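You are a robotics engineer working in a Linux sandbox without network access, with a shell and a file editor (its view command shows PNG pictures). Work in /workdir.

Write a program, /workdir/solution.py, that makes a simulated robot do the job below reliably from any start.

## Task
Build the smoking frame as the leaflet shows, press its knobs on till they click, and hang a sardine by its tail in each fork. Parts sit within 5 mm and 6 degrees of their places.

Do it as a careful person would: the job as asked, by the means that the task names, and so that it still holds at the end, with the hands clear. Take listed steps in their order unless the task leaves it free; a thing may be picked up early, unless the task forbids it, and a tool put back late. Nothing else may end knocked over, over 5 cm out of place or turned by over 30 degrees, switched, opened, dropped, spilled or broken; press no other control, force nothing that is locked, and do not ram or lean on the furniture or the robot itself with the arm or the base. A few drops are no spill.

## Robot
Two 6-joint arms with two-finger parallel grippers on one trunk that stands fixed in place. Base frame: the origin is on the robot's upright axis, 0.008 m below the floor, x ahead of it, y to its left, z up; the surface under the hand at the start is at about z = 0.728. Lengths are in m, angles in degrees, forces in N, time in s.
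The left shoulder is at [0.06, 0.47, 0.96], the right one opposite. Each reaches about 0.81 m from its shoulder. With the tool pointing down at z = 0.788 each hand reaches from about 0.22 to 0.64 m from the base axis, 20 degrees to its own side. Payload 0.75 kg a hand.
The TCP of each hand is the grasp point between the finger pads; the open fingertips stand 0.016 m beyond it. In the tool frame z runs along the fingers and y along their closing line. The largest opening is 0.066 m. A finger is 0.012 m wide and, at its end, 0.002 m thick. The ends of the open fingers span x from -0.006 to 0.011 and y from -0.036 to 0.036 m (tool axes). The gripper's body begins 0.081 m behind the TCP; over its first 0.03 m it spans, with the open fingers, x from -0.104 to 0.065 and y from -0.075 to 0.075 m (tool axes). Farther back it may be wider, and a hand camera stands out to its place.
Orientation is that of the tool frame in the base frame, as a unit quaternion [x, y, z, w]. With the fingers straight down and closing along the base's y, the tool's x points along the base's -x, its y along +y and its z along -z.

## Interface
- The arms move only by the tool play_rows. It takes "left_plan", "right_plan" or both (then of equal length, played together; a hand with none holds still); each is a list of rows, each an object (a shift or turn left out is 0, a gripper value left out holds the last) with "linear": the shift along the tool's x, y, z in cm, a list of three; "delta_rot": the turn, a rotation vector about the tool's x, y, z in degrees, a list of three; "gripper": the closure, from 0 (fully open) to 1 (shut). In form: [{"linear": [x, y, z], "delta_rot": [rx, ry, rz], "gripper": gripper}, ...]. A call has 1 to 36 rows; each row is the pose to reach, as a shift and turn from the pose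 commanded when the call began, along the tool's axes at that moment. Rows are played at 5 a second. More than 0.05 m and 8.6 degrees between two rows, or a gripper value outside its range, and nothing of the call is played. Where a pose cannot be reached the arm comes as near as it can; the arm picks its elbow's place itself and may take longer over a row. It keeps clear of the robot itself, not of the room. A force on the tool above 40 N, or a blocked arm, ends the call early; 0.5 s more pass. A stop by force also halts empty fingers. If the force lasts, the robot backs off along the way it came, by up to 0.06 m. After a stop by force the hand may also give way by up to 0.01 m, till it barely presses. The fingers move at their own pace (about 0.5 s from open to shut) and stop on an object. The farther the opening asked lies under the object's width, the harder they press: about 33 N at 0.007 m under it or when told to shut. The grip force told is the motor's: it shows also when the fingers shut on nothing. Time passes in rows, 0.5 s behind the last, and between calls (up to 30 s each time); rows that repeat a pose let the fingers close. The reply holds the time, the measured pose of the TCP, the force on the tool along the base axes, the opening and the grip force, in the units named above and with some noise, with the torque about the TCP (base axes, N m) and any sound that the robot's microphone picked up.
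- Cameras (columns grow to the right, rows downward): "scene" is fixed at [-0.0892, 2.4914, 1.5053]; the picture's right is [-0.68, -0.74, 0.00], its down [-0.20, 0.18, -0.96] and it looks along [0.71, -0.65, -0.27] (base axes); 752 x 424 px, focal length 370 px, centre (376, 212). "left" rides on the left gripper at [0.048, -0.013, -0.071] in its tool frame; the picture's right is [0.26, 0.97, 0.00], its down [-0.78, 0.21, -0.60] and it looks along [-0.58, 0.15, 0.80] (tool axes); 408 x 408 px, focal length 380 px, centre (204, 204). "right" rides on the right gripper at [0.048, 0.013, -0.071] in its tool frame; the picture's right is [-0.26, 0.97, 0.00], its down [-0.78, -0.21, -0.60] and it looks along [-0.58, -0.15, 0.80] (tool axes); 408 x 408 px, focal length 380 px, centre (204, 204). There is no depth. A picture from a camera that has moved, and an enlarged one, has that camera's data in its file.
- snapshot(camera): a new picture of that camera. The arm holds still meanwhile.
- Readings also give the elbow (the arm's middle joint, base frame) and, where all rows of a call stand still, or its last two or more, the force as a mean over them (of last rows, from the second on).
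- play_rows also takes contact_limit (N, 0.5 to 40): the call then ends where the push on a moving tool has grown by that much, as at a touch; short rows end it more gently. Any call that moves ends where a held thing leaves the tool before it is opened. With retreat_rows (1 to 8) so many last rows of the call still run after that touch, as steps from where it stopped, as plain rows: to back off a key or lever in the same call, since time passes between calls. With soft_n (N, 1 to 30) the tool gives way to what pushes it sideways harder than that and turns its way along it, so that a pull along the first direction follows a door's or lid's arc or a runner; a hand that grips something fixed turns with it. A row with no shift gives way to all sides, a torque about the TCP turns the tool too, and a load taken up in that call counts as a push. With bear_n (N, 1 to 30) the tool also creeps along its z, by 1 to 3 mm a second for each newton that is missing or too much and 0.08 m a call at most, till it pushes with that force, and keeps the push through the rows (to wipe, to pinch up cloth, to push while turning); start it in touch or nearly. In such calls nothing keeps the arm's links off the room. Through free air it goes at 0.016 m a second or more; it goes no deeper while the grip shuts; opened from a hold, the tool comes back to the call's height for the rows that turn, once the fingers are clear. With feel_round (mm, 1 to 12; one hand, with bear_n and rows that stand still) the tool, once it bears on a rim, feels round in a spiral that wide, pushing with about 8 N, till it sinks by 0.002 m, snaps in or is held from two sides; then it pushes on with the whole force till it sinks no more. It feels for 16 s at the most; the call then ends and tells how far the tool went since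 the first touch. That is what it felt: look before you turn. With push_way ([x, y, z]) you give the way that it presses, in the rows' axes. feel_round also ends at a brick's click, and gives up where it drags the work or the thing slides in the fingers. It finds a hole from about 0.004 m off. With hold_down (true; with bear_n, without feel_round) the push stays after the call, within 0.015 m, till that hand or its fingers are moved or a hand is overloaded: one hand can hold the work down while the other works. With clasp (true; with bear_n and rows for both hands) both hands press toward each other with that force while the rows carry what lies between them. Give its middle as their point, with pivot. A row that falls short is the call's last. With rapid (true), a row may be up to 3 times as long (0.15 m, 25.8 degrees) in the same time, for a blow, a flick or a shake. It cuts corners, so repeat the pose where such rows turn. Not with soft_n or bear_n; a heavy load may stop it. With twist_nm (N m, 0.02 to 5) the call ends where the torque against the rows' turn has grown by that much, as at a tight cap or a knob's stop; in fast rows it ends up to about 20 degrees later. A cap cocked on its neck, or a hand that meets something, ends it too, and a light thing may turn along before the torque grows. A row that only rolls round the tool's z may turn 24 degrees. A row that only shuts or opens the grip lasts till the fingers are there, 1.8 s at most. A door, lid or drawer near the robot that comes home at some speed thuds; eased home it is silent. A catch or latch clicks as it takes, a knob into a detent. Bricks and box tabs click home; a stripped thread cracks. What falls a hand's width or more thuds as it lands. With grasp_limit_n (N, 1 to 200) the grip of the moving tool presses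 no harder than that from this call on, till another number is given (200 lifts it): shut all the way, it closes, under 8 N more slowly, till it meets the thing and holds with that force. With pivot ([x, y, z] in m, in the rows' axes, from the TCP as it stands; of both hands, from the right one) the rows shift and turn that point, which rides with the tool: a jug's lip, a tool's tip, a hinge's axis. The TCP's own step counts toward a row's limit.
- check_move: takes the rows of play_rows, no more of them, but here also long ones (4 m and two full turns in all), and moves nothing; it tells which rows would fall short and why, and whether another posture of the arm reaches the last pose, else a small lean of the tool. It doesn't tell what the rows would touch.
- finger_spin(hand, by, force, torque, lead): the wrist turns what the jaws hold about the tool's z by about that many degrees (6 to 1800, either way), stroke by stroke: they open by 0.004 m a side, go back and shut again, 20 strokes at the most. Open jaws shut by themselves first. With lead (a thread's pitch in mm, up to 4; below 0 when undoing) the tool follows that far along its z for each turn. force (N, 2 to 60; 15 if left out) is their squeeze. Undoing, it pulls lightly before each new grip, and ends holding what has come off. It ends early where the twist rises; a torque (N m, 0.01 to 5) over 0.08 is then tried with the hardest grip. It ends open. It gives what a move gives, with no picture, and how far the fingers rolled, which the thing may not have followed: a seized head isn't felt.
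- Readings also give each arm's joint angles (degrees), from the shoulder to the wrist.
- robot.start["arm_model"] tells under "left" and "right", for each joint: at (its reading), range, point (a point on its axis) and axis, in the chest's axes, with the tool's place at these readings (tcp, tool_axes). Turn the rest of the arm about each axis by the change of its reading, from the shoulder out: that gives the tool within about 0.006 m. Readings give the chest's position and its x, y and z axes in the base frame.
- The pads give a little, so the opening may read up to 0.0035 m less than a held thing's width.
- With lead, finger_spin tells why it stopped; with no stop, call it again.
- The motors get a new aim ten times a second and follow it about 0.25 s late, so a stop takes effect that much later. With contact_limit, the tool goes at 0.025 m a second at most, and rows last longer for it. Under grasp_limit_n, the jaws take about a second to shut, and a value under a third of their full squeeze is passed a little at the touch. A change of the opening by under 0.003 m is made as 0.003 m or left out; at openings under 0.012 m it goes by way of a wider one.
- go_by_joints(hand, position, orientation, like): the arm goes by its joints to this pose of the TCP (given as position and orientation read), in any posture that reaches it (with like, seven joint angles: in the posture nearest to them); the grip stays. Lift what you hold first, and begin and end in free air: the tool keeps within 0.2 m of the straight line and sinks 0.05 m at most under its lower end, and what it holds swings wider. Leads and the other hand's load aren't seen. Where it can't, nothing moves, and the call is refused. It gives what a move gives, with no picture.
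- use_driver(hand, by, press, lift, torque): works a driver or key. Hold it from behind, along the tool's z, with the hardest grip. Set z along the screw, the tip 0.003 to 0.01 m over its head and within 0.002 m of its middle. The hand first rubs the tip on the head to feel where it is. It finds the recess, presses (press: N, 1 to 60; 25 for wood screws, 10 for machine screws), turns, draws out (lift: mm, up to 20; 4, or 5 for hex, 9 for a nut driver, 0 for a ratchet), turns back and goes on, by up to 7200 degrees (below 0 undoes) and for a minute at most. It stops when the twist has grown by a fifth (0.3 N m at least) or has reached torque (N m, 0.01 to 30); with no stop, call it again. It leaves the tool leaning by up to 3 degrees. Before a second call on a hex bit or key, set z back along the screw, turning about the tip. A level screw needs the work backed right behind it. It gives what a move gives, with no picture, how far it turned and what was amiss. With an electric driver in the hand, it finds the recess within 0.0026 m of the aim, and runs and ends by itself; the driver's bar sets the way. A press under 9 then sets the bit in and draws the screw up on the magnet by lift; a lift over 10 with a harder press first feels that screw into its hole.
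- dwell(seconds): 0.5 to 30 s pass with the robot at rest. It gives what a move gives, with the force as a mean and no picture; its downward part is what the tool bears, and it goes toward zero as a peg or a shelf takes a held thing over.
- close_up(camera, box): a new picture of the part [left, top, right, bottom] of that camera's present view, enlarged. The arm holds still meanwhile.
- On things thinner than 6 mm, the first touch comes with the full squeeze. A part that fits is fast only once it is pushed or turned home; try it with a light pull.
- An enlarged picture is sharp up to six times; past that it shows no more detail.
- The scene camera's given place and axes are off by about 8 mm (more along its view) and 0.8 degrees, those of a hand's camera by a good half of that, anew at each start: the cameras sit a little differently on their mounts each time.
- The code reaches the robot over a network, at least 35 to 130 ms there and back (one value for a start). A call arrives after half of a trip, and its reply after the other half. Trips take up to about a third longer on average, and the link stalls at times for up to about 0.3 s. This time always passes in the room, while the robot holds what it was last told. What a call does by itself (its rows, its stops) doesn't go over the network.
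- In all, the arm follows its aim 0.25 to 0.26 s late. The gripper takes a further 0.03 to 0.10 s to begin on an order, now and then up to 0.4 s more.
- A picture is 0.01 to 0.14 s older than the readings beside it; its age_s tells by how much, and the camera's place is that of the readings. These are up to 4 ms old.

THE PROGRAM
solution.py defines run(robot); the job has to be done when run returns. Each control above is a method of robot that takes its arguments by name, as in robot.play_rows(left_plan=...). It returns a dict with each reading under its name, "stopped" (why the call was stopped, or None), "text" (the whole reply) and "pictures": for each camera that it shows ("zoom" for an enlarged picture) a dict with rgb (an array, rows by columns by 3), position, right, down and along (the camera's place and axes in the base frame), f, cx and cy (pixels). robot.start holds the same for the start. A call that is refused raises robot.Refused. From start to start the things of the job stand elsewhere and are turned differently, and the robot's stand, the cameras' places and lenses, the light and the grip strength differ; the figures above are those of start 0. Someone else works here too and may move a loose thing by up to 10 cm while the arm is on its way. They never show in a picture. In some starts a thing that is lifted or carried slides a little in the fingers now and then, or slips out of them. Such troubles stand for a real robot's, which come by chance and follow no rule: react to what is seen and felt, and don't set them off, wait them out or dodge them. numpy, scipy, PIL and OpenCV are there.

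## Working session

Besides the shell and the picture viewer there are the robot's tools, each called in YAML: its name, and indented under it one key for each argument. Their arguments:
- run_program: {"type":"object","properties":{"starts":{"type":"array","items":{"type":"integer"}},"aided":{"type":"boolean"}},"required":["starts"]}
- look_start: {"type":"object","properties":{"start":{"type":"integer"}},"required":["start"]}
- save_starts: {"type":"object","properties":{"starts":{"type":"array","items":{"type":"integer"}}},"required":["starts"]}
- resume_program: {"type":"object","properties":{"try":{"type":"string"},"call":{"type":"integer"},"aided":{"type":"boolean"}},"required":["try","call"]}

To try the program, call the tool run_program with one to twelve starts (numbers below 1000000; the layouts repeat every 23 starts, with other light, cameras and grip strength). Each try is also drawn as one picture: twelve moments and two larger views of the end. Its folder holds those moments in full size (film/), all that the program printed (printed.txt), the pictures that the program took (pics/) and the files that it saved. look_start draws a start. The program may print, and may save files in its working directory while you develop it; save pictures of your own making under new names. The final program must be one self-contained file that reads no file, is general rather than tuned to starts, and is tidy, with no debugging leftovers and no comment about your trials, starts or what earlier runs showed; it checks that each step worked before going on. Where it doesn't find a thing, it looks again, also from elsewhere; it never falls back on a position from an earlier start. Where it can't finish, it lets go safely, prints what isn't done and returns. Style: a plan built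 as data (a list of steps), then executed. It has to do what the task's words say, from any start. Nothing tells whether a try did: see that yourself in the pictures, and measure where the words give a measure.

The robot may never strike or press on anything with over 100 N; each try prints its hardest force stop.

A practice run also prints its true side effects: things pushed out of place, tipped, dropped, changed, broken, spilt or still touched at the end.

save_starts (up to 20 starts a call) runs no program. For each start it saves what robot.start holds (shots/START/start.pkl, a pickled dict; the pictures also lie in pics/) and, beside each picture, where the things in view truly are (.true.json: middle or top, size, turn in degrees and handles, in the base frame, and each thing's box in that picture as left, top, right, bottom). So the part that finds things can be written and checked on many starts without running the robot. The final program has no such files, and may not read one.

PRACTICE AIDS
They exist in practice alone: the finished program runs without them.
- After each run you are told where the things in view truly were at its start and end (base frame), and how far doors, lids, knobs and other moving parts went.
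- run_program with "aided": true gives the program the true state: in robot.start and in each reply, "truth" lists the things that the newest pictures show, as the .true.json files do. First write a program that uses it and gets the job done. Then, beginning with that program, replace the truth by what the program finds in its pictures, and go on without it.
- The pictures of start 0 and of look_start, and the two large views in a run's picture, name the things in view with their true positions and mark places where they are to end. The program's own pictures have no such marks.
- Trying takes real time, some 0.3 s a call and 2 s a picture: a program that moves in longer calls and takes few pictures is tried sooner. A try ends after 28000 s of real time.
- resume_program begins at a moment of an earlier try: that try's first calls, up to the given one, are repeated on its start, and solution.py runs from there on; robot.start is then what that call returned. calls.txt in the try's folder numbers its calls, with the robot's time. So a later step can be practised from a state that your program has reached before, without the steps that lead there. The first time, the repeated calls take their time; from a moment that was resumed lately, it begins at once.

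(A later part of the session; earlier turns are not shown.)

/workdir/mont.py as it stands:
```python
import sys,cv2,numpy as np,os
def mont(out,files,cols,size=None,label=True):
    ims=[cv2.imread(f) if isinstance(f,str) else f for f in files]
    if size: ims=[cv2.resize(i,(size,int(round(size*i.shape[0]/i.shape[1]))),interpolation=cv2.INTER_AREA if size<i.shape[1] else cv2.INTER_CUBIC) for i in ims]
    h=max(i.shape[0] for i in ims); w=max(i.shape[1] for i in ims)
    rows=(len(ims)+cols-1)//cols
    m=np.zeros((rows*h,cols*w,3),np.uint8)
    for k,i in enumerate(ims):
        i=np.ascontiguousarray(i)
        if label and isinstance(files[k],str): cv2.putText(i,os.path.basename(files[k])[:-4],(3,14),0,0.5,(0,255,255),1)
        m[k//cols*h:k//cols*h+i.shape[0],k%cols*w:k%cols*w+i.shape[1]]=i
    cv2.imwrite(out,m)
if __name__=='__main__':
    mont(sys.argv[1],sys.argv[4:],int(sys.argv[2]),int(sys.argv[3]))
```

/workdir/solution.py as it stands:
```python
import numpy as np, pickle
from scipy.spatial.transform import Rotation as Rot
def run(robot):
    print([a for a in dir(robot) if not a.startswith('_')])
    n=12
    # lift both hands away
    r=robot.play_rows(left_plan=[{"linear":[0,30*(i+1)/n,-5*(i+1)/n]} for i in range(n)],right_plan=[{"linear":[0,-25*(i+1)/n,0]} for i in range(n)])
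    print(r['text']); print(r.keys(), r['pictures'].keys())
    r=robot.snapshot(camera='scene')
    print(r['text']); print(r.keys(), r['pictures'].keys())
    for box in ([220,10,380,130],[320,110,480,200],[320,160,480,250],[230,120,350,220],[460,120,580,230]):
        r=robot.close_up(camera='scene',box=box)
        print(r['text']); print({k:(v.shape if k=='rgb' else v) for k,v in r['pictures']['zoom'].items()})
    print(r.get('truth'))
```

View /workdir/my/m.png

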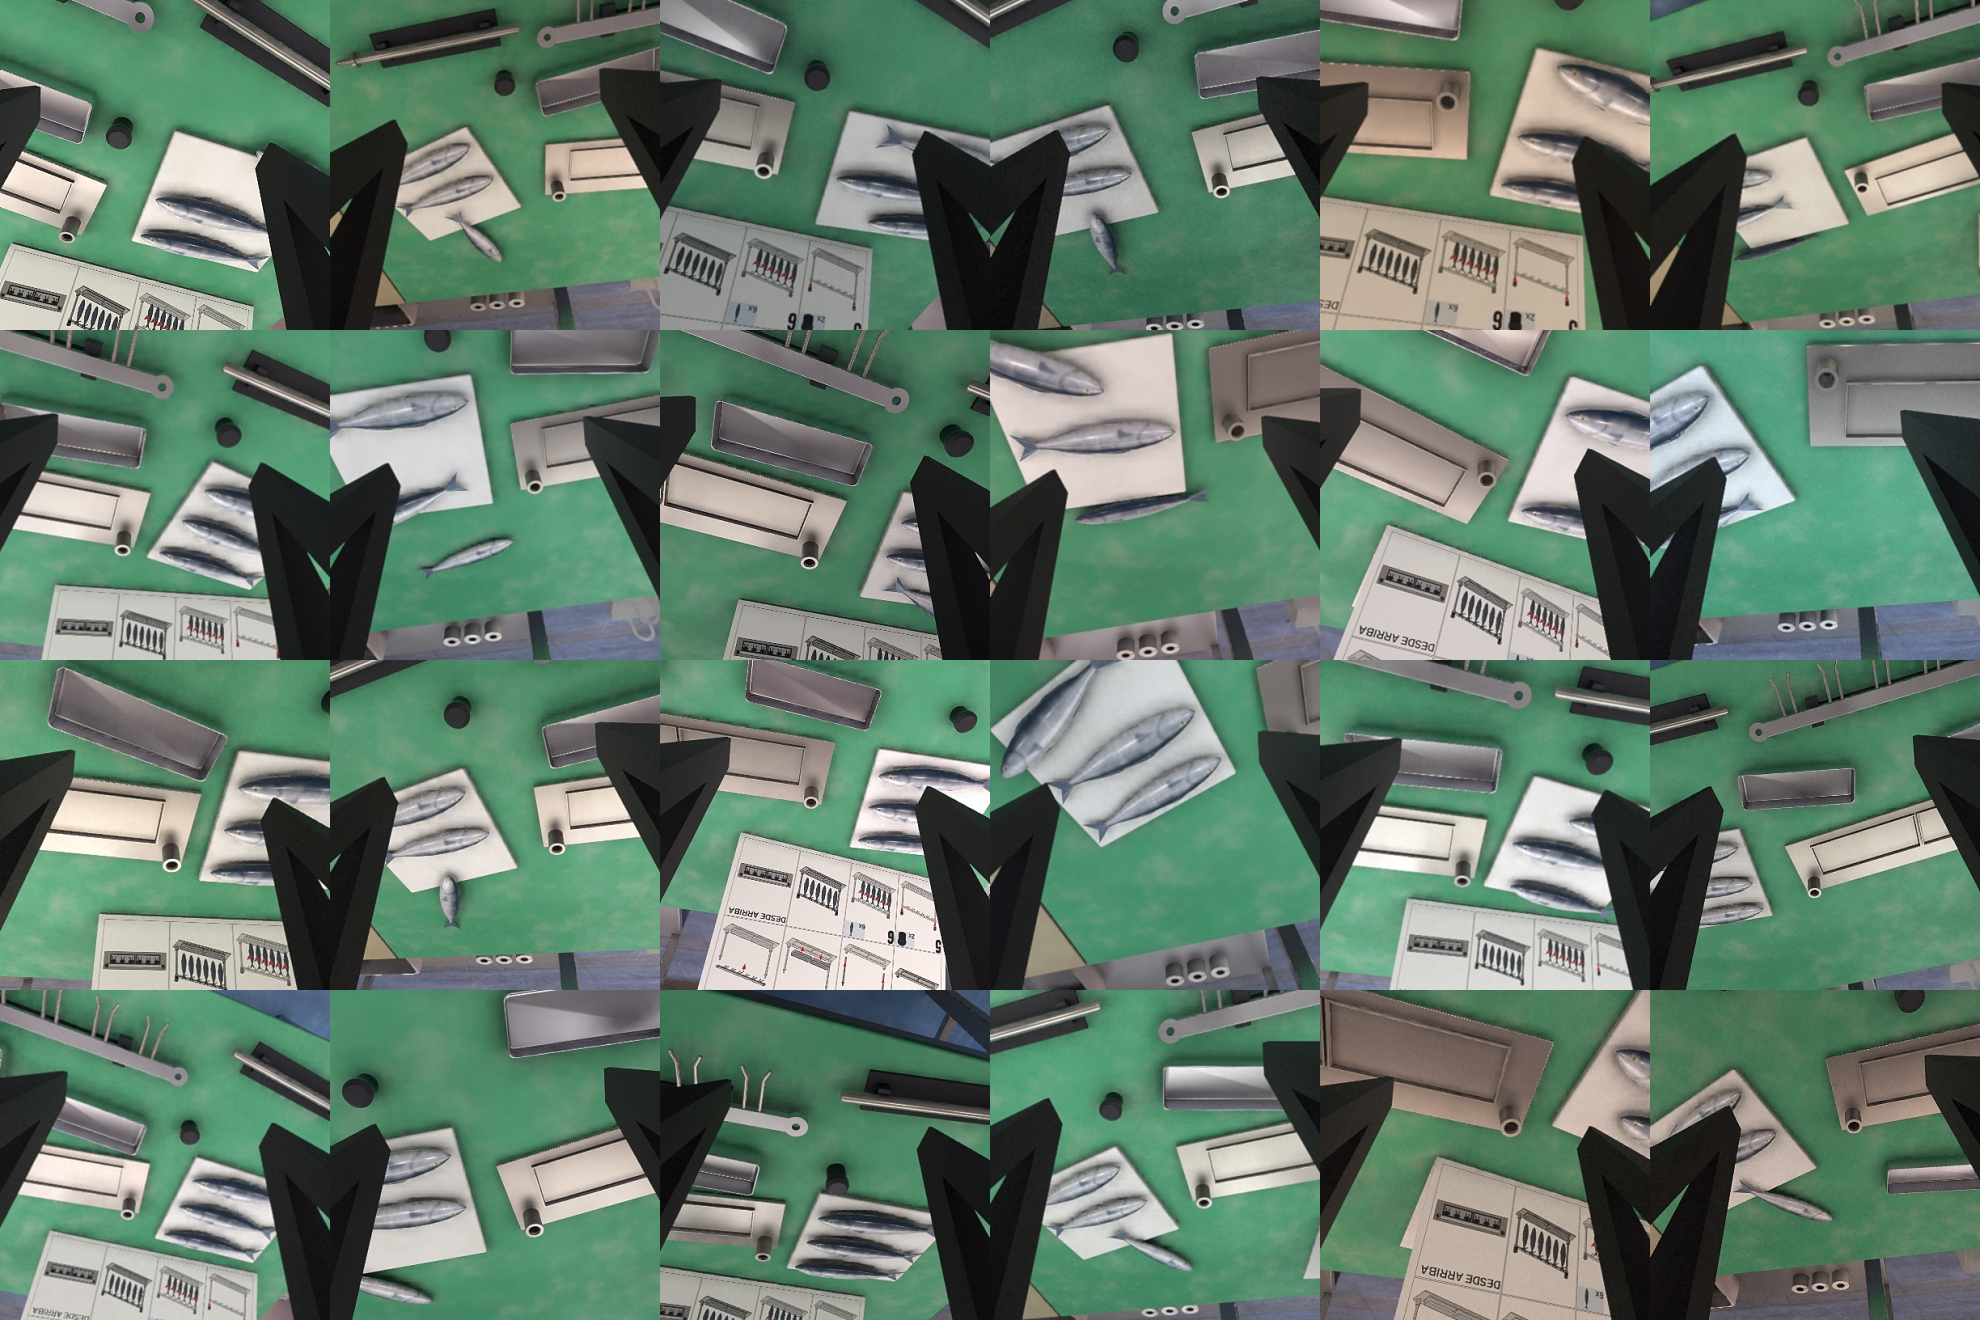

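```bash
cd /workdir; mkdir -p src exp; cat > src/a_geom.py <<'E'
import itertools
import math

import cv2
import numpy as np
from scipy import ndimage, optimize
from scipy.spatial.transform import Rotation

# ---------------------------------------------------------------------------
# Geometry: poses are 4 x 4 matrices, lengths are metres, angles are radians
# ---------------------------------------------------------------------------

MM = 0.001
DEG = math.pi / 180
EX, EY, EZ = np.eye(3)


def vec(*values):
    return np.array(values, float)


def norm(v):
    return np.linalg.norm(v, axis=-1)


def unit(v):
    v = np.asarray(v, float)
    return v / np.maximum(np.linalg.norm(v, axis=-1, keepdims=True), 1e-12)


def wrap(angle, period=2 * math.pi):
    return (angle + period / 2) % period - period / 2


def rot(vector):
    return cv2.Rodrigues(np.asarray(vector, float))[0]


def rotvec(matrix):
    return Rotation.from_matrix(matrix[:3, :3]).as_rotvec()


def pose(position=(0, 0, 0), rotation=None):
    T = np.eye(4)
    T[:3, 3] = position
    if rotation is not None:
        T[:3, :3] = rotation
    return T


def flat_pose(x, y, z, yaw):
    return pose((x, y, z), rot(EZ * yaw))


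def yaw_of(T):
    return math.atan2(T[1, 0], T[0, 0])


def inv(T):
    return pose(-T[:3, :3].T @ T[:3, 3], T[:3, :3].T)


def apply(T, points):
    return np.asarray(points, float) @ T[:3, :3].T + T[:3, 3]


def shifted(T, shift):
    return pose(T[:3, 3] + shift, T[:3, :3])


def turned(T, turn, about):
    R = rot(turn)
    return pose(about + R @ (T[:3, 3] - about), R @ T[:3, :3])


def axes_zy(z, y):
    """The rotation with this z axis whose y axis is nearest to the given one."""
    z = unit(z)
    x = unit(np.cross(y, z))
    return np.column_stack([x, np.cross(z, x), z])


def gap(A, B):
    """Distance and angle between two poses."""
    return norm(A[:3, 3] - B[:3, 3]), norm(rotvec(A[:3, :3].T @ B[:3, :3]))


def between(A, B, t):
    turn = rotvec(A[:3, :3].T @ B[:3, :3])
    return pose(A[:3, 3] + t * (B[:3, 3] - A[:3, 3]), A[:3, :3] @ rot(t * turn))


class Kinematics:
    """A six-joint arm with a spherical wrist, measured from the robot's arm model."""

    JOINTS = [0, 1, 3, 4, 5, 6]

    def __init__(self, model, chest):
        points = np.array(model["point"]) + chest
        self.shoulder = points[1]
        self.sign = math.copysign(1, model["axis"][0][2])
        self.limits = np.array(model["range"])[self.JOINTS] * DEG
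        at = np.array(model["at"])[self.JOINTS] * DEG
        upper = rot(-EZ * self.sign * at[0]) @ (points[3] - points[1])
        self.upper = norm(upper)
        self.crank = math.atan2(upper[0], upper[2]) - at[1]
        self.fore = norm(points[5] - points[3])
        self.hand = norm(np.array(model["tcp"]) + chest - points[5])

    def chain(self, q):
        """The tool's pose, and a point on and the direction of each joint's axis."""
        s = self.sign
        waist = rot(EZ * s * q[0])
        lean = q[1] + self.crank
        elbow = self.shoulder + waist @ vec(math.sin(lean), 0, math.cos(lean)) * self.upper
        fore = waist @ rot(EY * (q[1] + q[2])) @ rot(EZ * s * q[3])
        wrist = elbow + fore[:, 2] * self.fore
        tool = fore @ rot(EY * q[4]) @ rot(EZ * s * q[5])
        points = np.array([self.shoulder, self.shoulder, elbow, wrist, wrist, wrist])
        axes = np.array([s * EZ, waist[:, 1], waist[:, 1], s * fore[:, 2], fore[:, 1], s * tool[:, 2]])
        return pose(wrist + tool[:, 2] * self.hand, tool), points, axes

    def forward(self, q):
        return self.chain(q)[0]

    def jacobian(self, q):
        T, points, axes = self.chain(q)
        return np.hstack([np.cross(axes, T[:3, 3] - points), axes]).T

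    def solutions(self, T, margin=4 * DEG):
        """The postures that reach the pose with this margin to every joint's end."""
        w = T[:3, 3] - T[:3, 2] * self.hand - self.shoulder
        reach = norm(w)
        bend = (reach ** 2 - self.upper ** 2 - self.fore ** 2) / (2 * self.upper * self.fore)
        if abs(bend) > 0.975:
            return []
        bend = math.acos(bend)
        waist = math.atan2(w[1], w[0])
        lean = math.acos(w[2] / reach) - math.atan2(self.fore * math.sin(bend),
                                                    self.upper + self.fore * math.cos(bend))
        R = (rot(EZ * waist) @ rot(EY * (lean + bend))).T @ T[:3, :3]
        found = []
        for flip in (1, -1):
            q = vec(self.sign * waist, lean - self.crank, bend + self.crank,
                    self.sign * math.atan2(flip * R[1, 2], flip * R[0, 2]),
                    flip * math.acos(min(1.0, max(-1.0, R[2, 2]))),
                    self.sign * math.atan2(flip * R[2, 1], -flip * R[2, 0]))
            if self.slack(q) >= margin:
                found.append(q)
        return found

    def nearest(self, T, like, margin=4 * DEG):
        return min(self.solutions(T, margin), key=lambda q: np.abs(q - like).sum(), default=None)

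    def slack(self, q):
        return min((q - self.limits[:, 0]).min(), (self.limits[:, 1] - q).min())
E
cat > exp/harness.py <<'E'

import pickle, time, traceback
class Logger:
    def __init__(self, robot):
        self._r=robot; self.start=robot.start; self.Refused=robot.Refused; self.n=0; self.tag=None
        self.log=[dict(n=0,name='start',kw={},reply=self._strip(robot.start),tag=None)]
    def _strip(self,r):
        d=dict(r); d['pictures']={c:{k:v for k,v in p.items() if k!='rgb'} for c,p in r.get('pictures',{}).items()}
        return d
    def note(self,**kw): self.log.append(dict(n=self.n,name='note',kw=kw,reply=None,tag=None))
    def __getattr__(self,name):
        f=getattr(self._r,name)
        def g(**kw):
            self.n+=1
            try: r=f(**kw)
            except self.Refused as e:
                self.log.append(dict(n=self.n,name=name,kw=kw,reply=None,refused=str(e),tag=self.tag)); raise
            self.log.append(dict(n=self.n,name=name,kw=kw,reply=self._strip(r),tag=self.tag)); return r
        return g
    def save(self): pickle.dump(self.log,open('log.pkl','wb'))
_run=run
def run(robot):
    L=Logger(robot)
    try: _run(L)
    except Exception: print(traceback.format_exc())
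    finally: L.save()
E
cat > exp/mini.py <<'E'

CAM={'left':pose([0.048,-0.012,-0.0705],np.array([[0.2558,0.9667,0],[-0.7757,0.2053,-0.5969],[-0.577,0.1527,0.8023]]).T),
     'right':pose([0.048,0.012,-0.0705],np.array([[-0.2558,0.9667,0],[-0.7757,-0.2053,-0.5969],[-0.577,-0.1527,0.8023]]).T)}
class Mini:
    def __init__(s,robot,h):
        s.r=robot;s.h=h;s.k=Kinematics(robot.start['arm_model'][h],np.array([0,0,0.96]));s.upd(robot.start);s.cmd=s.T.copy()
    def upd(s,r):
        s.rep=r;s.T=pose(r[s.h+'_position'],Rotation.from_quat(r[s.h+'_orientation']).as_matrix());s.q=np.array(r[s.h+'_joint angles'])[Kinematics.JOINTS]*DEG
    def gbj(s,T,q=None):
        kw={} if q is None else dict(like=[float(x) for x in np.insert(q/DEG,2,0)])
        s.r.tag=(s.h,T.copy())
        r=s.r.go_by_joints(hand=s.h,position=T[:3,3].tolist(),orientation=Rotation.from_matrix(T[:3,:3]).as_quat().tolist(),**kw);s.upd(r);s.cmd=T.copy();return r
    def play(s,Ts,g=None,**kw):
        for i in range(0,len(Ts),36):
            rows=[]
            for T in Ts[i:i+36]:
                D=inv(s.cmd)@T;row=dict(linear=(D[:3,3]*100).tolist(),delta_rot=(rotvec(D)/DEG).tolist())
                if g is not None: row['gripper']=g
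                rows.append(row)
            s.r.tag=(s.h,T.copy())
            r=s.r.play_rows(**{s.h+'_plan':rows},**kw);s.upd(r);s.cmd=T.copy()
            if r['stopped']: print('stopped',r['stopped']);break
        return r
    def line(s,T,step=0.04,g=None,**kw):
        d,a=gap(s.cmd,T);n=max(1,int(math.ceil(max(d/step,a/(8*DEG)))))
        return s.play([between(s.cmd,T,(i+1)/n) for i in range(n)],g,**kw)
    def joint(s,q):
        q0=s.k.nearest(s.cmd,s.q,-1);n=2
        while True:
            Ts=[s.k.forward(q0+(q-q0)*i/n) for i in range(n+1)]
            G=np.array([gap(a,b) for a,b in zip(Ts,Ts[1:])]).max(0)
            if G[0]<0.045 and G[1]<8*DEG: break
            n+=1
        return s.play(Ts[1:])
    def look(s,eye,target,roll):
        z=unit(np.array(target)-eye);R=axes_zy(z,rot(EZ*roll)@EX+EZ*0.5*math.cos(roll))
        return pose(eye,R)@inv(CAM[s.h])
E
cat > exp/e1.py <<'E'

def run(robot):
    tr={t['name']:t for t in robot.start['truth']}
    b=np.array(tr['frame base']['centre']);zt=tr['frame base']['foot_top_z'][0]
    A={h:Mini(robot,h) for h in('left','right')}
    home={h:pose([0.3,0.55*s,1.05],rot(EY*math.pi)) for h,s in(('left',1),('right',-1))}
    for h in A: r=A[h].gbj(home[h])
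    print(r['text'][-700:])
    rng=np.random.default_rng(1)
    for h,a in A.items():
        n=0
        while n<26:
            eye=b+[rng.uniform(-0.4,0.05),rng.uniform(-0.35,0.35),rng.uniform(0.15,0.55)]
            if norm(eye-b)<0.4: continue
            T=a.look(eye,b,rng.uniform(-100,100)*DEG)
            C=T@CAM[h];T=turned(T,-C[:3,0]*8*DEG,eye)
            q=a.k.nearest(T,np.r_[0,0,1,0,1,0])
            if q is None or q[4]<15*DEG or T[2,3]<zt+0.2: continue
            a.joint(q);robot.snapshot(camera=h);n+=1
            if n%6==0:
                for d in ([0.004,0,0],[0,0.004,0],[-0.004,-0.004,0]):
                    a.line(shifted(a.cmd,d));robot.snapshot(camera=h)
        a.joint(a.k.nearest(home[h],np.r_[0,0,1,0,1,0]))
E
cat src/a_geom.py exp/mini.py exp/e1.py exp/harness.py > solution.py
```

```text
(no output)
```

run_program:
  starts: [8,1]
  aided: true

```text
start 8: the program ran to its end; ended at 176 s after 156 calls; force stops 0; side effects: none; picture: runs/005_start8/film.png
truly, at the start (base frame, m): frame base middle [0.57, -0.057, 0.742], turned -88.0 degrees; frame post middle [0.338, 0.296, 0.741], turned 3.0 degrees; drip trough middle [0.441, 0.068, 0.735], turned -85.0 degrees; frame post middle [0.294, -0.376, 0.741], turned 175.0 degrees; drip trough middle [0.429, -0.213, 0.735], turned -104.0 degrees; fork bar middle [0.324, -0.043, 0.743], turned -92.0 degrees; brined sardine middle [0.488, 0.344, 0.742], turned 86.0 degrees; brined sardine middle [0.544, 0.284, 0.742], turned 82.0 degrees; brined sardine middle [0.63, 0.301, 0.742], turned 78.0 degrees; brined sardine middle [0.488, -0.429, 0.742], turned -93.0 degrees; brined sardine middle [0.554, -0.436, 0.742], turned -98.0 degrees; brined sardine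 middle [0.62, -0.443, 0.742], turned -95.0 degrees; lock knob middle [0.401, 0.248, 0.739], turned -108.0 degrees; lock knob middle [0.415, -0.393, 0.739], turned -121.0 degrees; bar rest middle [0.345, -0.043, 0.73], turned -92.0 degrees; post cradle middle [0.337, 0.284, 0.732], turned -87.0 degrees
truly, at the end (base frame, m): frame base middle [0.57, -0.057, 0.742], turned -88.0 degrees; frame post middle [0.338, 0.296, 0.741], turned 3.0 degrees; drip trough middle [0.441, 0.068, 0.735], turned -85.0 degrees; frame post middle [0.294, -0.376, 0.741], turned 175.0 degrees; drip trough middle [0.429, -0.213, 0.735], turned -104.0 degrees; fork bar middle [0.324, -0.043, 0.743], turned -92.0 degrees; brined sardine middle [0.488, 0.344, 0.742], turned 86.0 degrees; brined sardine middle [0.544, 0.284, 0.742], turned 82.0 degrees; brined sardine middle [0.63, 0.301, 0.742], turned 78.0 degrees; brined sardine middle [0.488, -0.429, 0.742], turned -93.0 degrees; brined sardine middle [0.554, -0.436, 0.742], turned -98.0 degrees; brined sardine middle [0.62, -0.443, 0.742], turned -95.0 degrees; lock knob middle [0.401, 0.248, 0.739], turned -108.0 degrees; lock knob middle [0.415, -0.393, 0.739], turned -121.0 degrees; post cradle middle [0.295, -0.363, 0.732], turned -95.0 degrees; brining board middle [0.554, -0.434, 0.728], turned -96.0 degrees
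9, 1.0458]
left_orientation: [0.0, 1.0, -0.002, -0.008]
left_wrist_force: [3.0, 0.5, 0.7]
left_ft_torque: [0.02, -0.05, 0.08]
left_width: 0.066
left_grip_force: 0.0
left_joint angles: [-18.1, -19.2, 0.0, 112.5, -0.1, 87.6, -18.1]
left_elbow: [0.0199, 0.4569, 1.263]
right_position: [0.3014, -0.5495, 1.0459]
right_orientation: [0.0, 1.0, 0.0, -0.009]
right_wrist_force: [3.9, -0.4, 2.0]
right_ft_torque: [-0.01, 0.03, -0.03]
right_width: 0.066
right_grip_force: 0.0
right_joint angles: [-18.0, -19.1, 0.0, 112.5, -0.3, 87.6, -18.1]
right_elbow: [0.02, -0.4569, 1.263]
chest position: [-0.0001, -0.0003, 0.96]
chest axes: [[1.0, 0.0, 0.0], [0.0, 1.0, 0.0], [0.0, 0.0, 1.0]]
head pan, tilt: [1.2, 59.6]

start 1: the program ran to its end; ended at 180 s after 156 calls; force stops 0; side effects: none; picture: runs/005_start1/film.png
truly, at the start (base frame, m): frame base middle [0.536, 0.065, 0.735], turned -90.0 degrees; frame post middle [0.341, 0.451, 0.734], turned -12.0 degrees; drip trough middle [0.414, 0.168, 0.728], turned -97.0 degrees; frame post middle [0.282, -0.312, 0.734], turned -176.0 degrees; drip trough middle [0.416, -0.042, 0.728], turned -96.0 degrees; fork bar middle [0.322, 0.063, 0.736], turned -92.0 degrees; brined sardine middle [0.497, 0.48, 0.735], turned -93.0 degrees; brined sardine middle [0.567, 0.448, 0.735], turned 90.0 degrees; brined sardine middle [0.624, 0.516, 0.735], turned 96.0 degrees; brined sardine middle [0.451, -0.337, 0.735], turned -85.0 degrees; brined sardine middle [0.517, -0.335, 0.735], turned -90.0 degrees; brined sardine middle [0.663, -0.338, 0.73], turned -11.0 degrees; lock knob middle [0.44, 0.291, 0.732], turned -58.0 degrees; lock knob middle [0.356, -0.186, 0.732], turned -174.0 degrees; post cradle middle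 [0.337, 0.439, 0.725], turned -102.0 degrees; post cradle middle [0.28, -0.299, 0.725], turned -86.0 degrees
truly, at the end (base frame, m): frame base middle [0.536, 0.065, 0.735], turned -90.0 degrees; frame post middle [0.341, 0.451, 0.734], turned -12.0 degrees; drip trough middle [0.414, 0.168, 0.728], turned -97.0 degrees; frame post middle [0.282, -0.312, 0.734], turned -176.0 degrees; drip trough middle [0.416, -0.042, 0.728], turned -96.0 degrees; fork bar middle [0.322, 0.063, 0.736], turned -92.0 degrees; brined sardine middle [0.497, 0.48, 0.735], turned -93.0 degrees; brined sardine middle [0.567, 0.448, 0.735], turned 90.0 degrees; brined sardine middle [0.624, 0.516, 0.735], turned 96.0 degrees; brined sardine middle [0.451, -0.337, 0.735], turned -85.0 degrees; brined sardine middle [0.517, -0.335, 0.735], turned -90.0 degrees; brined sardine middle [0.663, -0.338, 0.73], turned -11.0 degrees; lock knob middle [0.44, 0.291, 0.732], turned -58.0 degrees; lock knob middle [0.356, -0.186, 0.732], turned -174.0 degrees; post cradle middle [0.337, 0.439, 0.725], turned -102.0 degrees; clamp strip middle [0.42, -0.75, 0.733], turned -2.0 degrees
ition: [0.3018, 0.5486, 1.046]
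left_orientation: [0.002, 1.0, -0.001, -0.007]
left_wrist_force: [3.8, 1.2, 0.5]
left_ft_torque: [0.0, -0.08, 0.07]
left_width: 0.0659
left_grip_force: 0.1
left_joint angles: [-17.9, -19.2, 0.0, 112.5, -0.2, 87.6, -18.1]
left_elbow: [0.02, 0.457, 1.2631]
right_position: [0.3018, -0.5487, 1.0459]
right_orientation: [0.001, 1.0, 0.003, -0.009]
right_wrist_force: [3.5, -0.6, 1.6]
right_ft_torque: [0.0, -0.09, -0.05]
right_width: 0.0659
right_grip_force: 0.0
right_joint angles: [-18.0, -19.0, 0.0, 112.4, 0.0, 87.7, -18.0]
right_elbow: [0.0199, -0.457, 1.2629]
chest position: [-0.0, -0.0, 0.9598]
chest axes: [[1.0, -0.0001, 0.0], [0.0001, 1.0, 0.0], [0.0, 0.0, 1.0]]
```

```bash
cd /workdir; cat > dev.py <<'E'
import pickle,glob,json,os,sys
import numpy as np,cv2
np.set_printoptions(precision=3,suppress=True,linewidth=220)
from mont import mont
def load(run):
    run=glob.glob(f'/workdir/runs/{run}*')[0] if not os.path.isdir(f'/workdir/runs/{run}') else f'/workdir/runs/{run}'
    log=pickle.load(open(run+'/log.pkl','rb'))
    last=None;pics=[]
    for e in log:
        r=e['reply']
        if r is None: continue
        if 'left_position' in r: last=e
        for c,p in r['pictures'].items():
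            cam=e['kw'].get('camera',c)
            pics.append(dict(p,file=f"{run}/pics/{e['n']:03d}_{c}.png",cam=cam,n=e['n'],read=last['reply'],tag=last['tag'],truth=r.get('truth'),zoom=c=='zoom'))
    return log,pics
def rgb(p): return np.ascontiguousarray(cv2.imread(p['file'])[...,::-1])
def campose(p):
    T=np.eye(4);R=np.column_stack([p['right'],p['down'],p['along']]);u,_,v=np.linalg.svd(R);T[:3,:3]=u@v;T[:3,3]=p['position'];return T
def proj(p,T,X):
    c=(np.asarray(X)-T[:3,3])@T[:3,:3];return c[...,:2]/c[...,2:]*p['f']+[p['cx']-0.5,p['cy']-0.5]
E
cat > t2.py <<'E'
from dev import *
exec(open('src/a_geom.py').read())
log,pics=load('005_start8')
ims=[]
B=flat_pose(0.57,-0.057,0.7233,-88*DEG)
for p in pics[3:39]:
    im=cv2.imread(p['file']);T=campose(p)
    uv=proj(p,T,apply(B,[[-.21,-.055,.005],[.21,-.055,.005],[.21,.055,.005],[-.21,.055,.005]]))
    cv2.polylines(im,[np.int32(uv)],True,(0,0,255),1)
    ims.append(im)
mont('my/m.png',ims[:20],5,380)
k={h:Kinematics(log[0]['reply']['arm_model'][h],np.array([0,0,.96])) for h in('left','right')}
for e in log[:62]:
    if e['name'] in('play_rows','go_by_joints'):
        h,T=e['tag'];r=e['reply'];q=np.array(r[h+'_joint angles'])[Kinematics.JOINTS]*DEG
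        qc=k[h].nearest(T,q,-1)
        print(e['n'],h[0],(q/DEG).round(0),((q-qc)/DEG).round(1),((r[h+'_position']-T[:3,3])*1000).round(1),((k[h].forward(q)[:3,3]-r[h+'_position'])*1000).round(1),r[h+'_wrist_force'])
E
python3 t2.py
```

```text
[ WARN:0@0.264] global loadsave.cpp:275 findDecoder imread_('/workdir/runs/005_start8/pics/004_left.png'): can't open/read file: check file path/integrity
[ WARN:0@0.264] global loadsave.cpp:275 findDecoder imread_('/workdir/runs/005_start8/pics/006_left.png'): can't open/read file: check file path/integrity
[ WARN:0@0.264] global loadsave.cpp:275 findDecoder imread_('/workdir/runs/005_start8/pics/008_left.png'): can't open/read file: check file path/integrity
[ WARN:0@0.264] global loadsave.cpp:275 findDecoder imread_('/workdir/runs/005_start8/pics/010_left.png'): can't open/read file: check file path/integrity
[ WARN:0@0.264] global loadsave.cpp:275 findDecoder imread_('/workdir/runs/005_start8/pics/012_left.png'): can't open/read file: check file path/integrity
[ WARN:0@0.290] global loadsave.cpp:275 findDecoder imread_('/workdir/runs/005_start8/pics/024_left.png'): can't open/read file: check file path/integrity
[ WARN:0@0.290] global loadsave.cpp:275 findDecoder imread_('/workdir/runs/005_start8/pics/026_left.png'): can't open/read file: check file path/integrity
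[ WARN:0@0.290] global loadsave.cpp:275 findDecoder imread_('/workdir/runs/005_start8/pics/028_left.png'): can't open/read file: check file path/integrity
[ WARN:0@0.300] global loadsave.cpp:275 findDecoder imread_('/workdir/runs/005_start8/pics/034_left.png'): can't open/read file: check file path/integrity
[ WARN:0@0.301] global loadsave.cpp:275 findDecoder imread_('/workdir/runs/005_start8/pics/036_left.png'): can't open/read file: check file path/integrity
[ WARN:0@0.301] global loadsave.cpp:275 findDecoder imread_('/workdir/runs/005_start8/pics/038_left.png'): can't open/read file: check file path/integrity
[ WARN:0@0.301] global loadsave.cpp:275 findDecoder imread_('/workdir/runs/005_start8/pics/040_left.png'): can't open/read file: check file path/integrity
[ WARN:0@0.301] global loadsave.cpp:275 findDecoder imread_('/workdir/runs/005_start8/pics/042_left.png'): can't open/read file: check file path/integrity
[ WARN:0@0.301] global loadsave.cpp:275 findDecoder imread_('/workdir/runs/005_start8/pics/044_left.png'): can't open/read file: check file path/integrity
[ WARN:0@0.311] global loadsave.cpp:275 findDecoder imread_('/workdir/runs/005_start8/pics/050_left.png'): can't open/read file: check file path/integrity
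[ WARN:0@0.311] global loadsave.cpp:275 findDecoder imread_('/workdir/runs/005_start8/pics/052_left.png'): can't open/read file: check file path/integrity
[ WARN:0@0.311] global loadsave.cpp:275 findDecoder imread_('/workdir/runs/005_start8/pics/054_left.png'): can't open/read file: check file path/integrity
[ WARN:0@0.332] global loadsave.cpp:275 findDecoder imread_('/workdir/runs/005_start8/pics/064_left.png'): can't open/read file: check file path/integrity
[ WARN:0@0.332] global loadsave.cpp:275 findDecoder imread_('/workdir/runs/005_start8/pics/066_left.png'): can't open/read file: check file path/integrity
[ WARN:0@0.332] global loadsave.cpp:275 findDecoder imread_('/workdir/runs/005_start8/pics/068_left.png'): can't open/read file: check file path/integrity
[ WARN:0@0.343] global loadsave.cpp:275 findDecoder imread_('/workdir/runs/005_start8/pics/074_left.png'): can't open/read file: check file path/integrity
Traceback (most recent call last):
  File "/workdir/t2.py", line 11, in <module>
    mont('my/m.png',ims[:20],5,380)
    ~~~~^^^^^^^^^^^^^^^^^^^^^^^^^^^
  File "/workdir/mont.py", line 4, in mont
    if size: ims=[cv2.resize(i,(size,int(round(size*i.shape[0]/i.shape[1]))),interpolation=cv2.INTER_AREA if size<i.shape[1] else cv2.INTER_CUBIC) for i in ims]
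                                                    ^^^^^^^
AttributeError: 'NoneType' object has no attribute 'shape'
```

View /workdir/my/m.png

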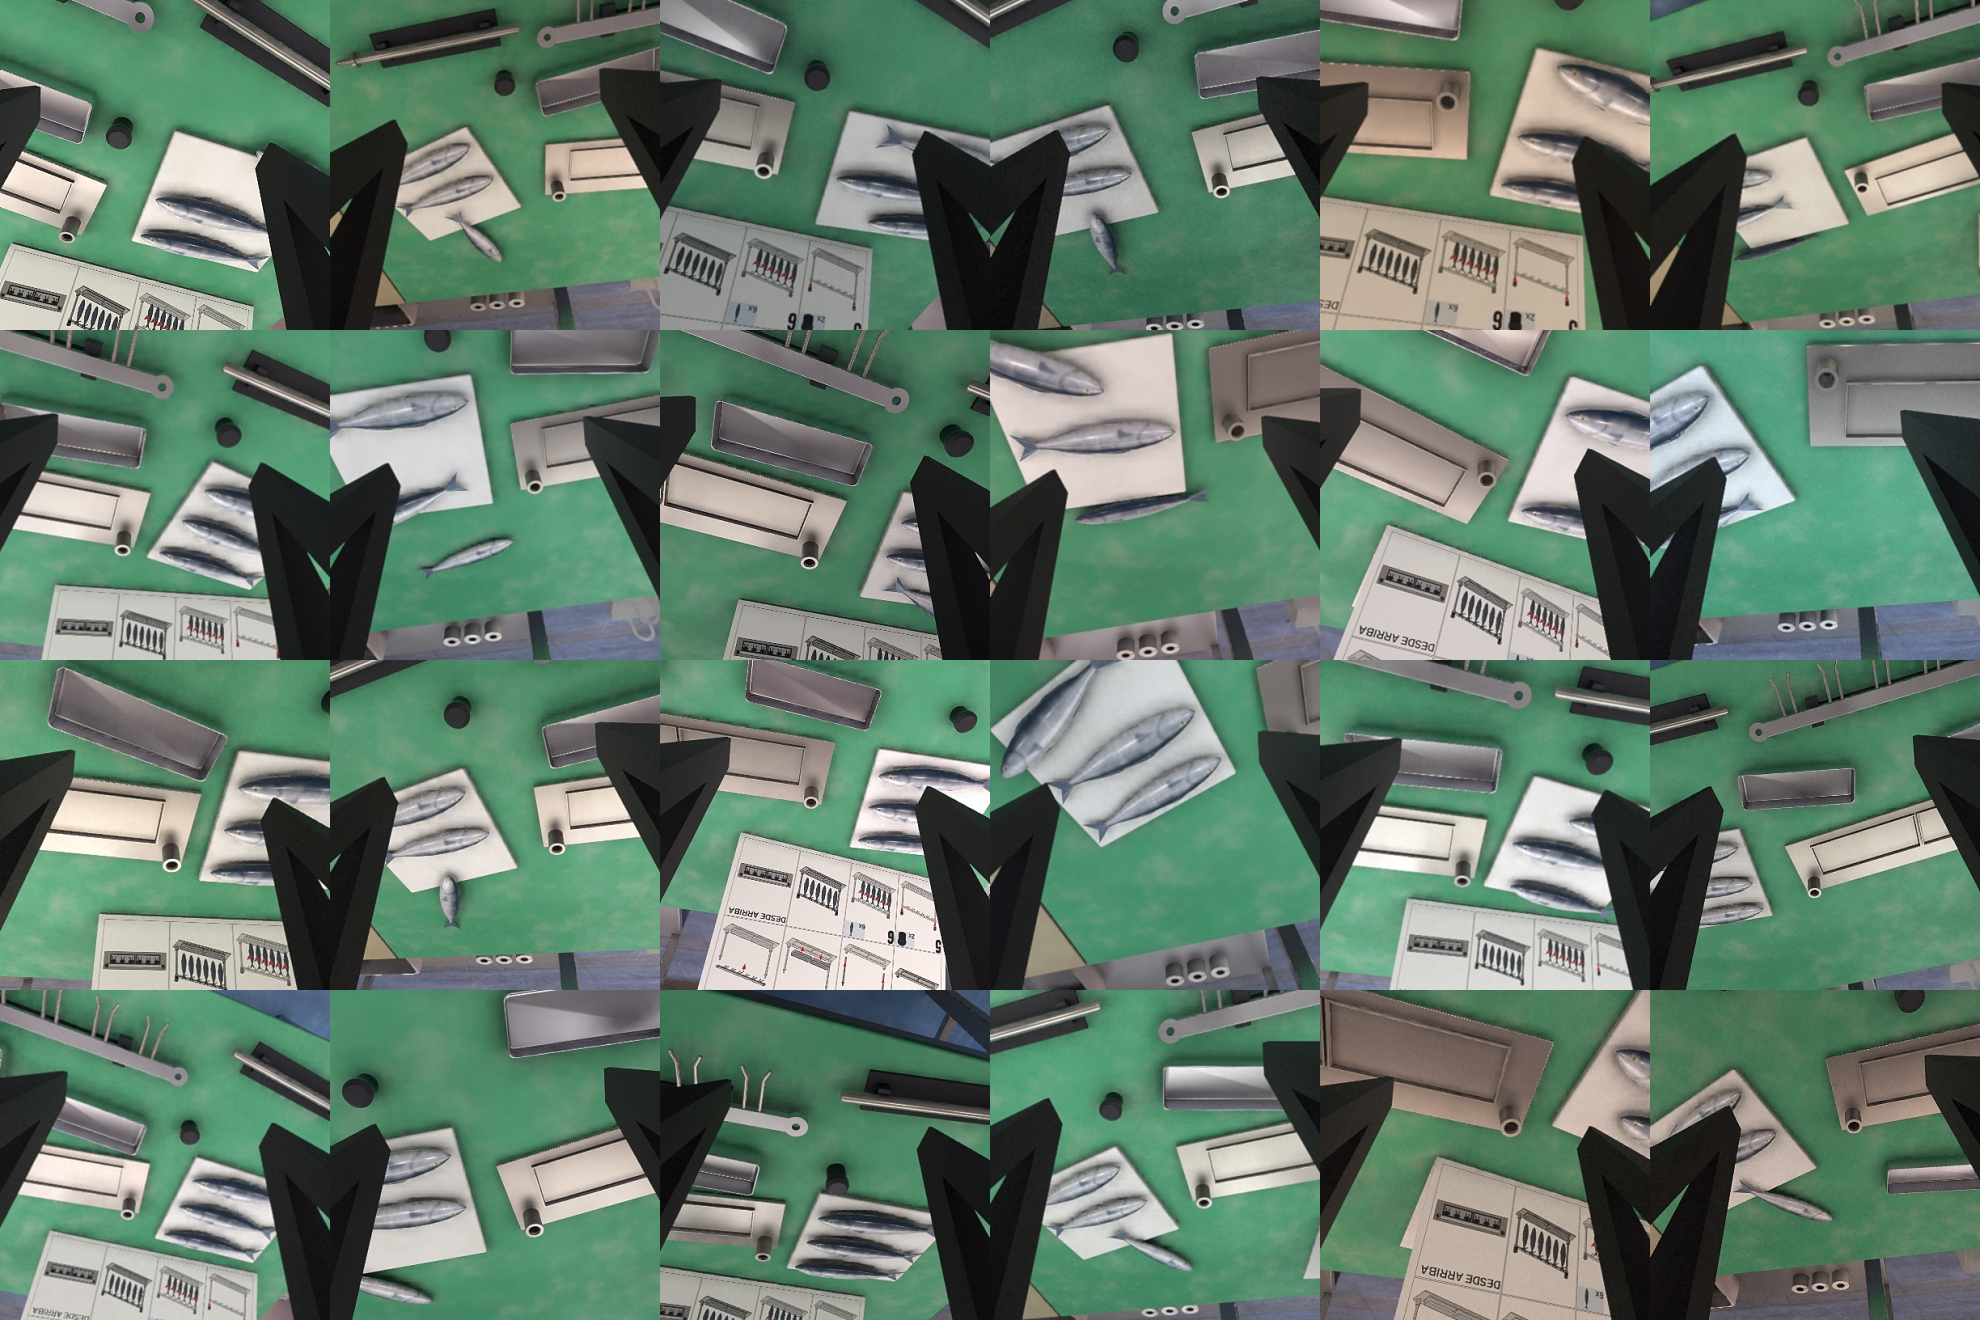

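```bash
cd /workdir; ls runs/005_start8 runs/005_start8/pics | tr '\n' ' ' | cut -c1-900; df -h /workdir | tail -1
python3 - <<'E'
s=open('exp/harness.py').read()
s=s.replace("""        d=dict(r); d['pictures']""","""        for c,p in r.get('pictures',{}).items(): self.imgs[(self.n,c)]=cv2.imencode('.jpg',np.ascontiguousarray(p['rgb'][...,::-1]),[cv2.IMWRITE_JPEG_QUALITY,96,cv2.IMWRITE_JPEG_SAMPLING_FACTOR,cv2.IMWRITE_JPEG_SAMPLING_FACTOR_444])[1].tobytes()
        d=dict(r); d['pictures']""").replace("self.tag=None\n","self.tag=None; self.imgs={}\n",1).replace("pickle.dump(self.log,open('log.pkl','wb'))","pickle.dump(self.log,open('log.pkl','wb')); pickle.dump(self.imgs,open('imgs.pkl','wb'))")
open('exp/harness.py','w').write(s)
s=open('dev.py').read()
s=s.replace("last=None;pics=[]","last=None;pics=[];imgs=pickle.load(open(run+'/imgs.pkl','rb'))").replace("""file=f"{run}/pics/{e['n']:03d}_{c}.png\"""","jpg=imgs[(e['n'],c)]").replace("def rgb(p): return np.ascontiguousarray(cv2.imread(p['file'])[...,::-1])","def bgr(p): return cv2.imdecode(np.frombuffer(p['jpg'],np.uint8),1)\ndef rgb(p): return np.ascontiguousarray(bgr(p)[...,::-1])")
open('dev.py','w').write(s)
E
sed -i "s/cv2.imread(p\['file'\])/bgr(p)/; s/005_start8/006_start8/; s/ims\[:20\],5,380/ims[:12],4,380/" t2.py; sed -i "/print(r\['text'\]/d" exp/e1.py
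cat src/a_geom.py exp/mini.py exp/e1.py exp/harness.py > solution.py
```

```text
runs/005_start8: calls.txt film film.png log.pkl pics printed.txt solution.py  runs/005_start8/pics: 000_left.json 000_left.png 000_right.json 000_right.png 000_scene.json 000_scene.png 005_left.json 005_left.png 007_left.json 007_left.png 009_left.json 009_left.png 011_left.json 011_left.png 014_left.json 014_left.png 016_left.json 016_left.png 018_left.json 018_left.png 020_left.json 020_left.png 022_left.json 022_left.png 025_left.json 025_left.png 027_left.json 027_left.png 030_left.json 030_left.png 032_left.json 032_left.png 035_left.json 035_left.png 037_left.json 037_left.png 039_left.json 039_left.png 041_left.json 041_left.png 043_left.json 043_left.png 046_left.json 046_left.png 048_left.json 048_left.png 051_left.json 051_left.png 053_left.json 053_left.png 056_left.json 056_left.png 058_left.json 058_left.png 060_left.json 060_left.png 062_left.json 062_left.png 065_left.jso
/dev/vda        252G  1.5G   80G   2% /
```

run_program:
  starts: [8,1]
  aided: true

```text
start 8: the program ran to its end; ended at 177 s after 156 calls; force stops 0; side effects: none; picture: runs/006_start8/film.png
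truly, at the start (base frame, m): frame base middle [0.57, -0.057, 0.742], turned -88.0 degrees; frame post middle [0.338, 0.296, 0.741], turned 3.0 degrees; drip trough middle [0.441, 0.068, 0.735], turned -85.0 degrees; frame post middle [0.294, -0.376, 0.741], turned 175.0 degrees; drip trough middle [0.429, -0.213, 0.735], turned -104.0 degrees; fork bar middle [0.324, -0.043, 0.743], turned -92.0 degrees; brined sardine middle [0.488, 0.344, 0.742], turned 86.0 degrees; brined sardine middle [0.544, 0.284, 0.742], turned 82.0 degrees; brined sardine middle [0.63, 0.301, 0.742], turned 78.0 degrees; brined sardine middle [0.488, -0.429, 0.742], turned -93.0 degrees; brined sardine middle [0.554, -0.436, 0.742], turned -98.0 degrees; brined sardine middle [0.62, -0.443, 0.742], turned -95.0 degrees; lock knob middle [0.401, 0.248, 0.739], turned -108.0 degrees; lock knob middle [0.415, -0.393, 0.739], turned -121.0 degrees; bar rest middle [0.345, -0.043, 0.73], turned -92.0 degrees; post cradle middle [0.337, 0.284, 0.732], turned -87.0 degrees
truly, at the end (base frame, m): frame base middle [0.57, -0.057, 0.742], turned -88.0 degrees; frame post middle [0.338, 0.296, 0.741], turned 3.0 degrees; drip trough middle [0.441, 0.068, 0.735], turned -85.0 degrees; frame post middle [0.294, -0.376, 0.741], turned 175.0 degrees; drip trough middle [0.429, -0.213, 0.735], turned -104.0 degrees; fork bar middle [0.324, -0.043, 0.743], turned -92.0 degrees; brined sardine middle [0.488, 0.344, 0.742], turned 86.0 degrees; brined sardine middle [0.544, 0.284, 0.742], turned 82.0 degrees; brined sardine middle [0.63, 0.301, 0.742], turned 78.0 degrees; brined sardine middle [0.488, -0.429, 0.742], turned -93.0 degrees; brined sardine middle [0.554, -0.436, 0.742], turned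 -98.0 degrees; brined sardine middle [0.62, -0.443, 0.742], turned -95.0 degrees; lock knob middle [0.401, 0.248, 0.739], turned -108.0 degrees; lock knob middle [0.415, -0.393, 0.739], turned -121.0 degrees; post cradle middle [0.295, -0.363, 0.732], turned -95.0 degrees; brining board middle [0.554, -0.434, 0.728], turned -96.0 degrees

start 1: the program ran to its end; ended at 181 s after 156 calls; force stops 0; side effects: none; picture: runs/006_start1/film.png
truly, at the start (base frame, m): frame base middle [0.536, 0.065, 0.735], turned -90.0 degrees; frame post middle [0.341, 0.451, 0.734], turned -12.0 degrees; drip trough middle [0.414, 0.168, 0.728], turned -97.0 degrees; frame post middle [0.282, -0.312, 0.734], turned -176.0 degrees; drip trough middle [0.416, -0.042, 0.728], turned -96.0 degrees; fork bar middle [0.322, 0.063, 0.736], turned -92.0 degrees; brined sardine middle [0.497, 0.48, 0.735], turned -93.0 degrees; brined sardine middle [0.567, 0.448, 0.735], turned 90.0 degrees; brined sardine middle [0.624, 0.516, 0.735], turned 96.0 degrees; brined sardine middle [0.451, -0.337, 0.735], turned -85.0 degrees; brined sardine middle [0.517, -0.335, 0.735], turned -90.0 degrees; brined sardine middle [0.663, -0.338, 0.73], turned -11.0 degrees; lock knob middle [0.44, 0.291, 0.732], turned -58.0 degrees; lock knob middle [0.356, -0.186, 0.732], turned -174.0 degrees; post cradle middle [0.337, 0.439, 0.725], turned -102.0 degrees; post cradle middle [0.28, -0.299, 0.725], turned -86.0 degrees
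truly, at the end (base frame, m): frame base middle [0.536, 0.065, 0.735], turned -90.0 degrees; frame post middle [0.341, 0.451, 0.734], turned -12.0 degrees; drip trough middle [0.414, 0.168, 0.728], turned -97.0 degrees; frame post middle [0.282, -0.312, 0.734], turned -176.0 degrees; drip trough middle [0.416, -0.042, 0.728], turned -96.0 degrees; fork bar middle [0.322, 0.063, 0.736], turned -92.0 degrees; brined sardine middle [0.497, 0.48, 0.735], turned -93.0 degrees; brined sardine middle [0.567, 0.448, 0.735], turned 90.0 degrees; brined sardine middle [0.624, 0.516, 0.735], turned 96.0 degrees; brined sardine middle [0.451, -0.337, 0.735], turned -85.0 degrees; brined sardine middle [0.517, -0.335, 0.735], turned -90.0 degrees; brined sardine middle [0.663, -0.338, 0.73], turned -11.0 degrees; lock knob middle [0.44, 0.291, 0.732], turned -58.0 degrees; lock knob middle [0.356, -0.186, 0.732], turned -174.0 degrees; post cradle middle [0.337, 0.439, 0.725], turned -102.0 degrees; clamp strip middle [0.42, -0.75, 0.733], turned -2.0 degrees
```

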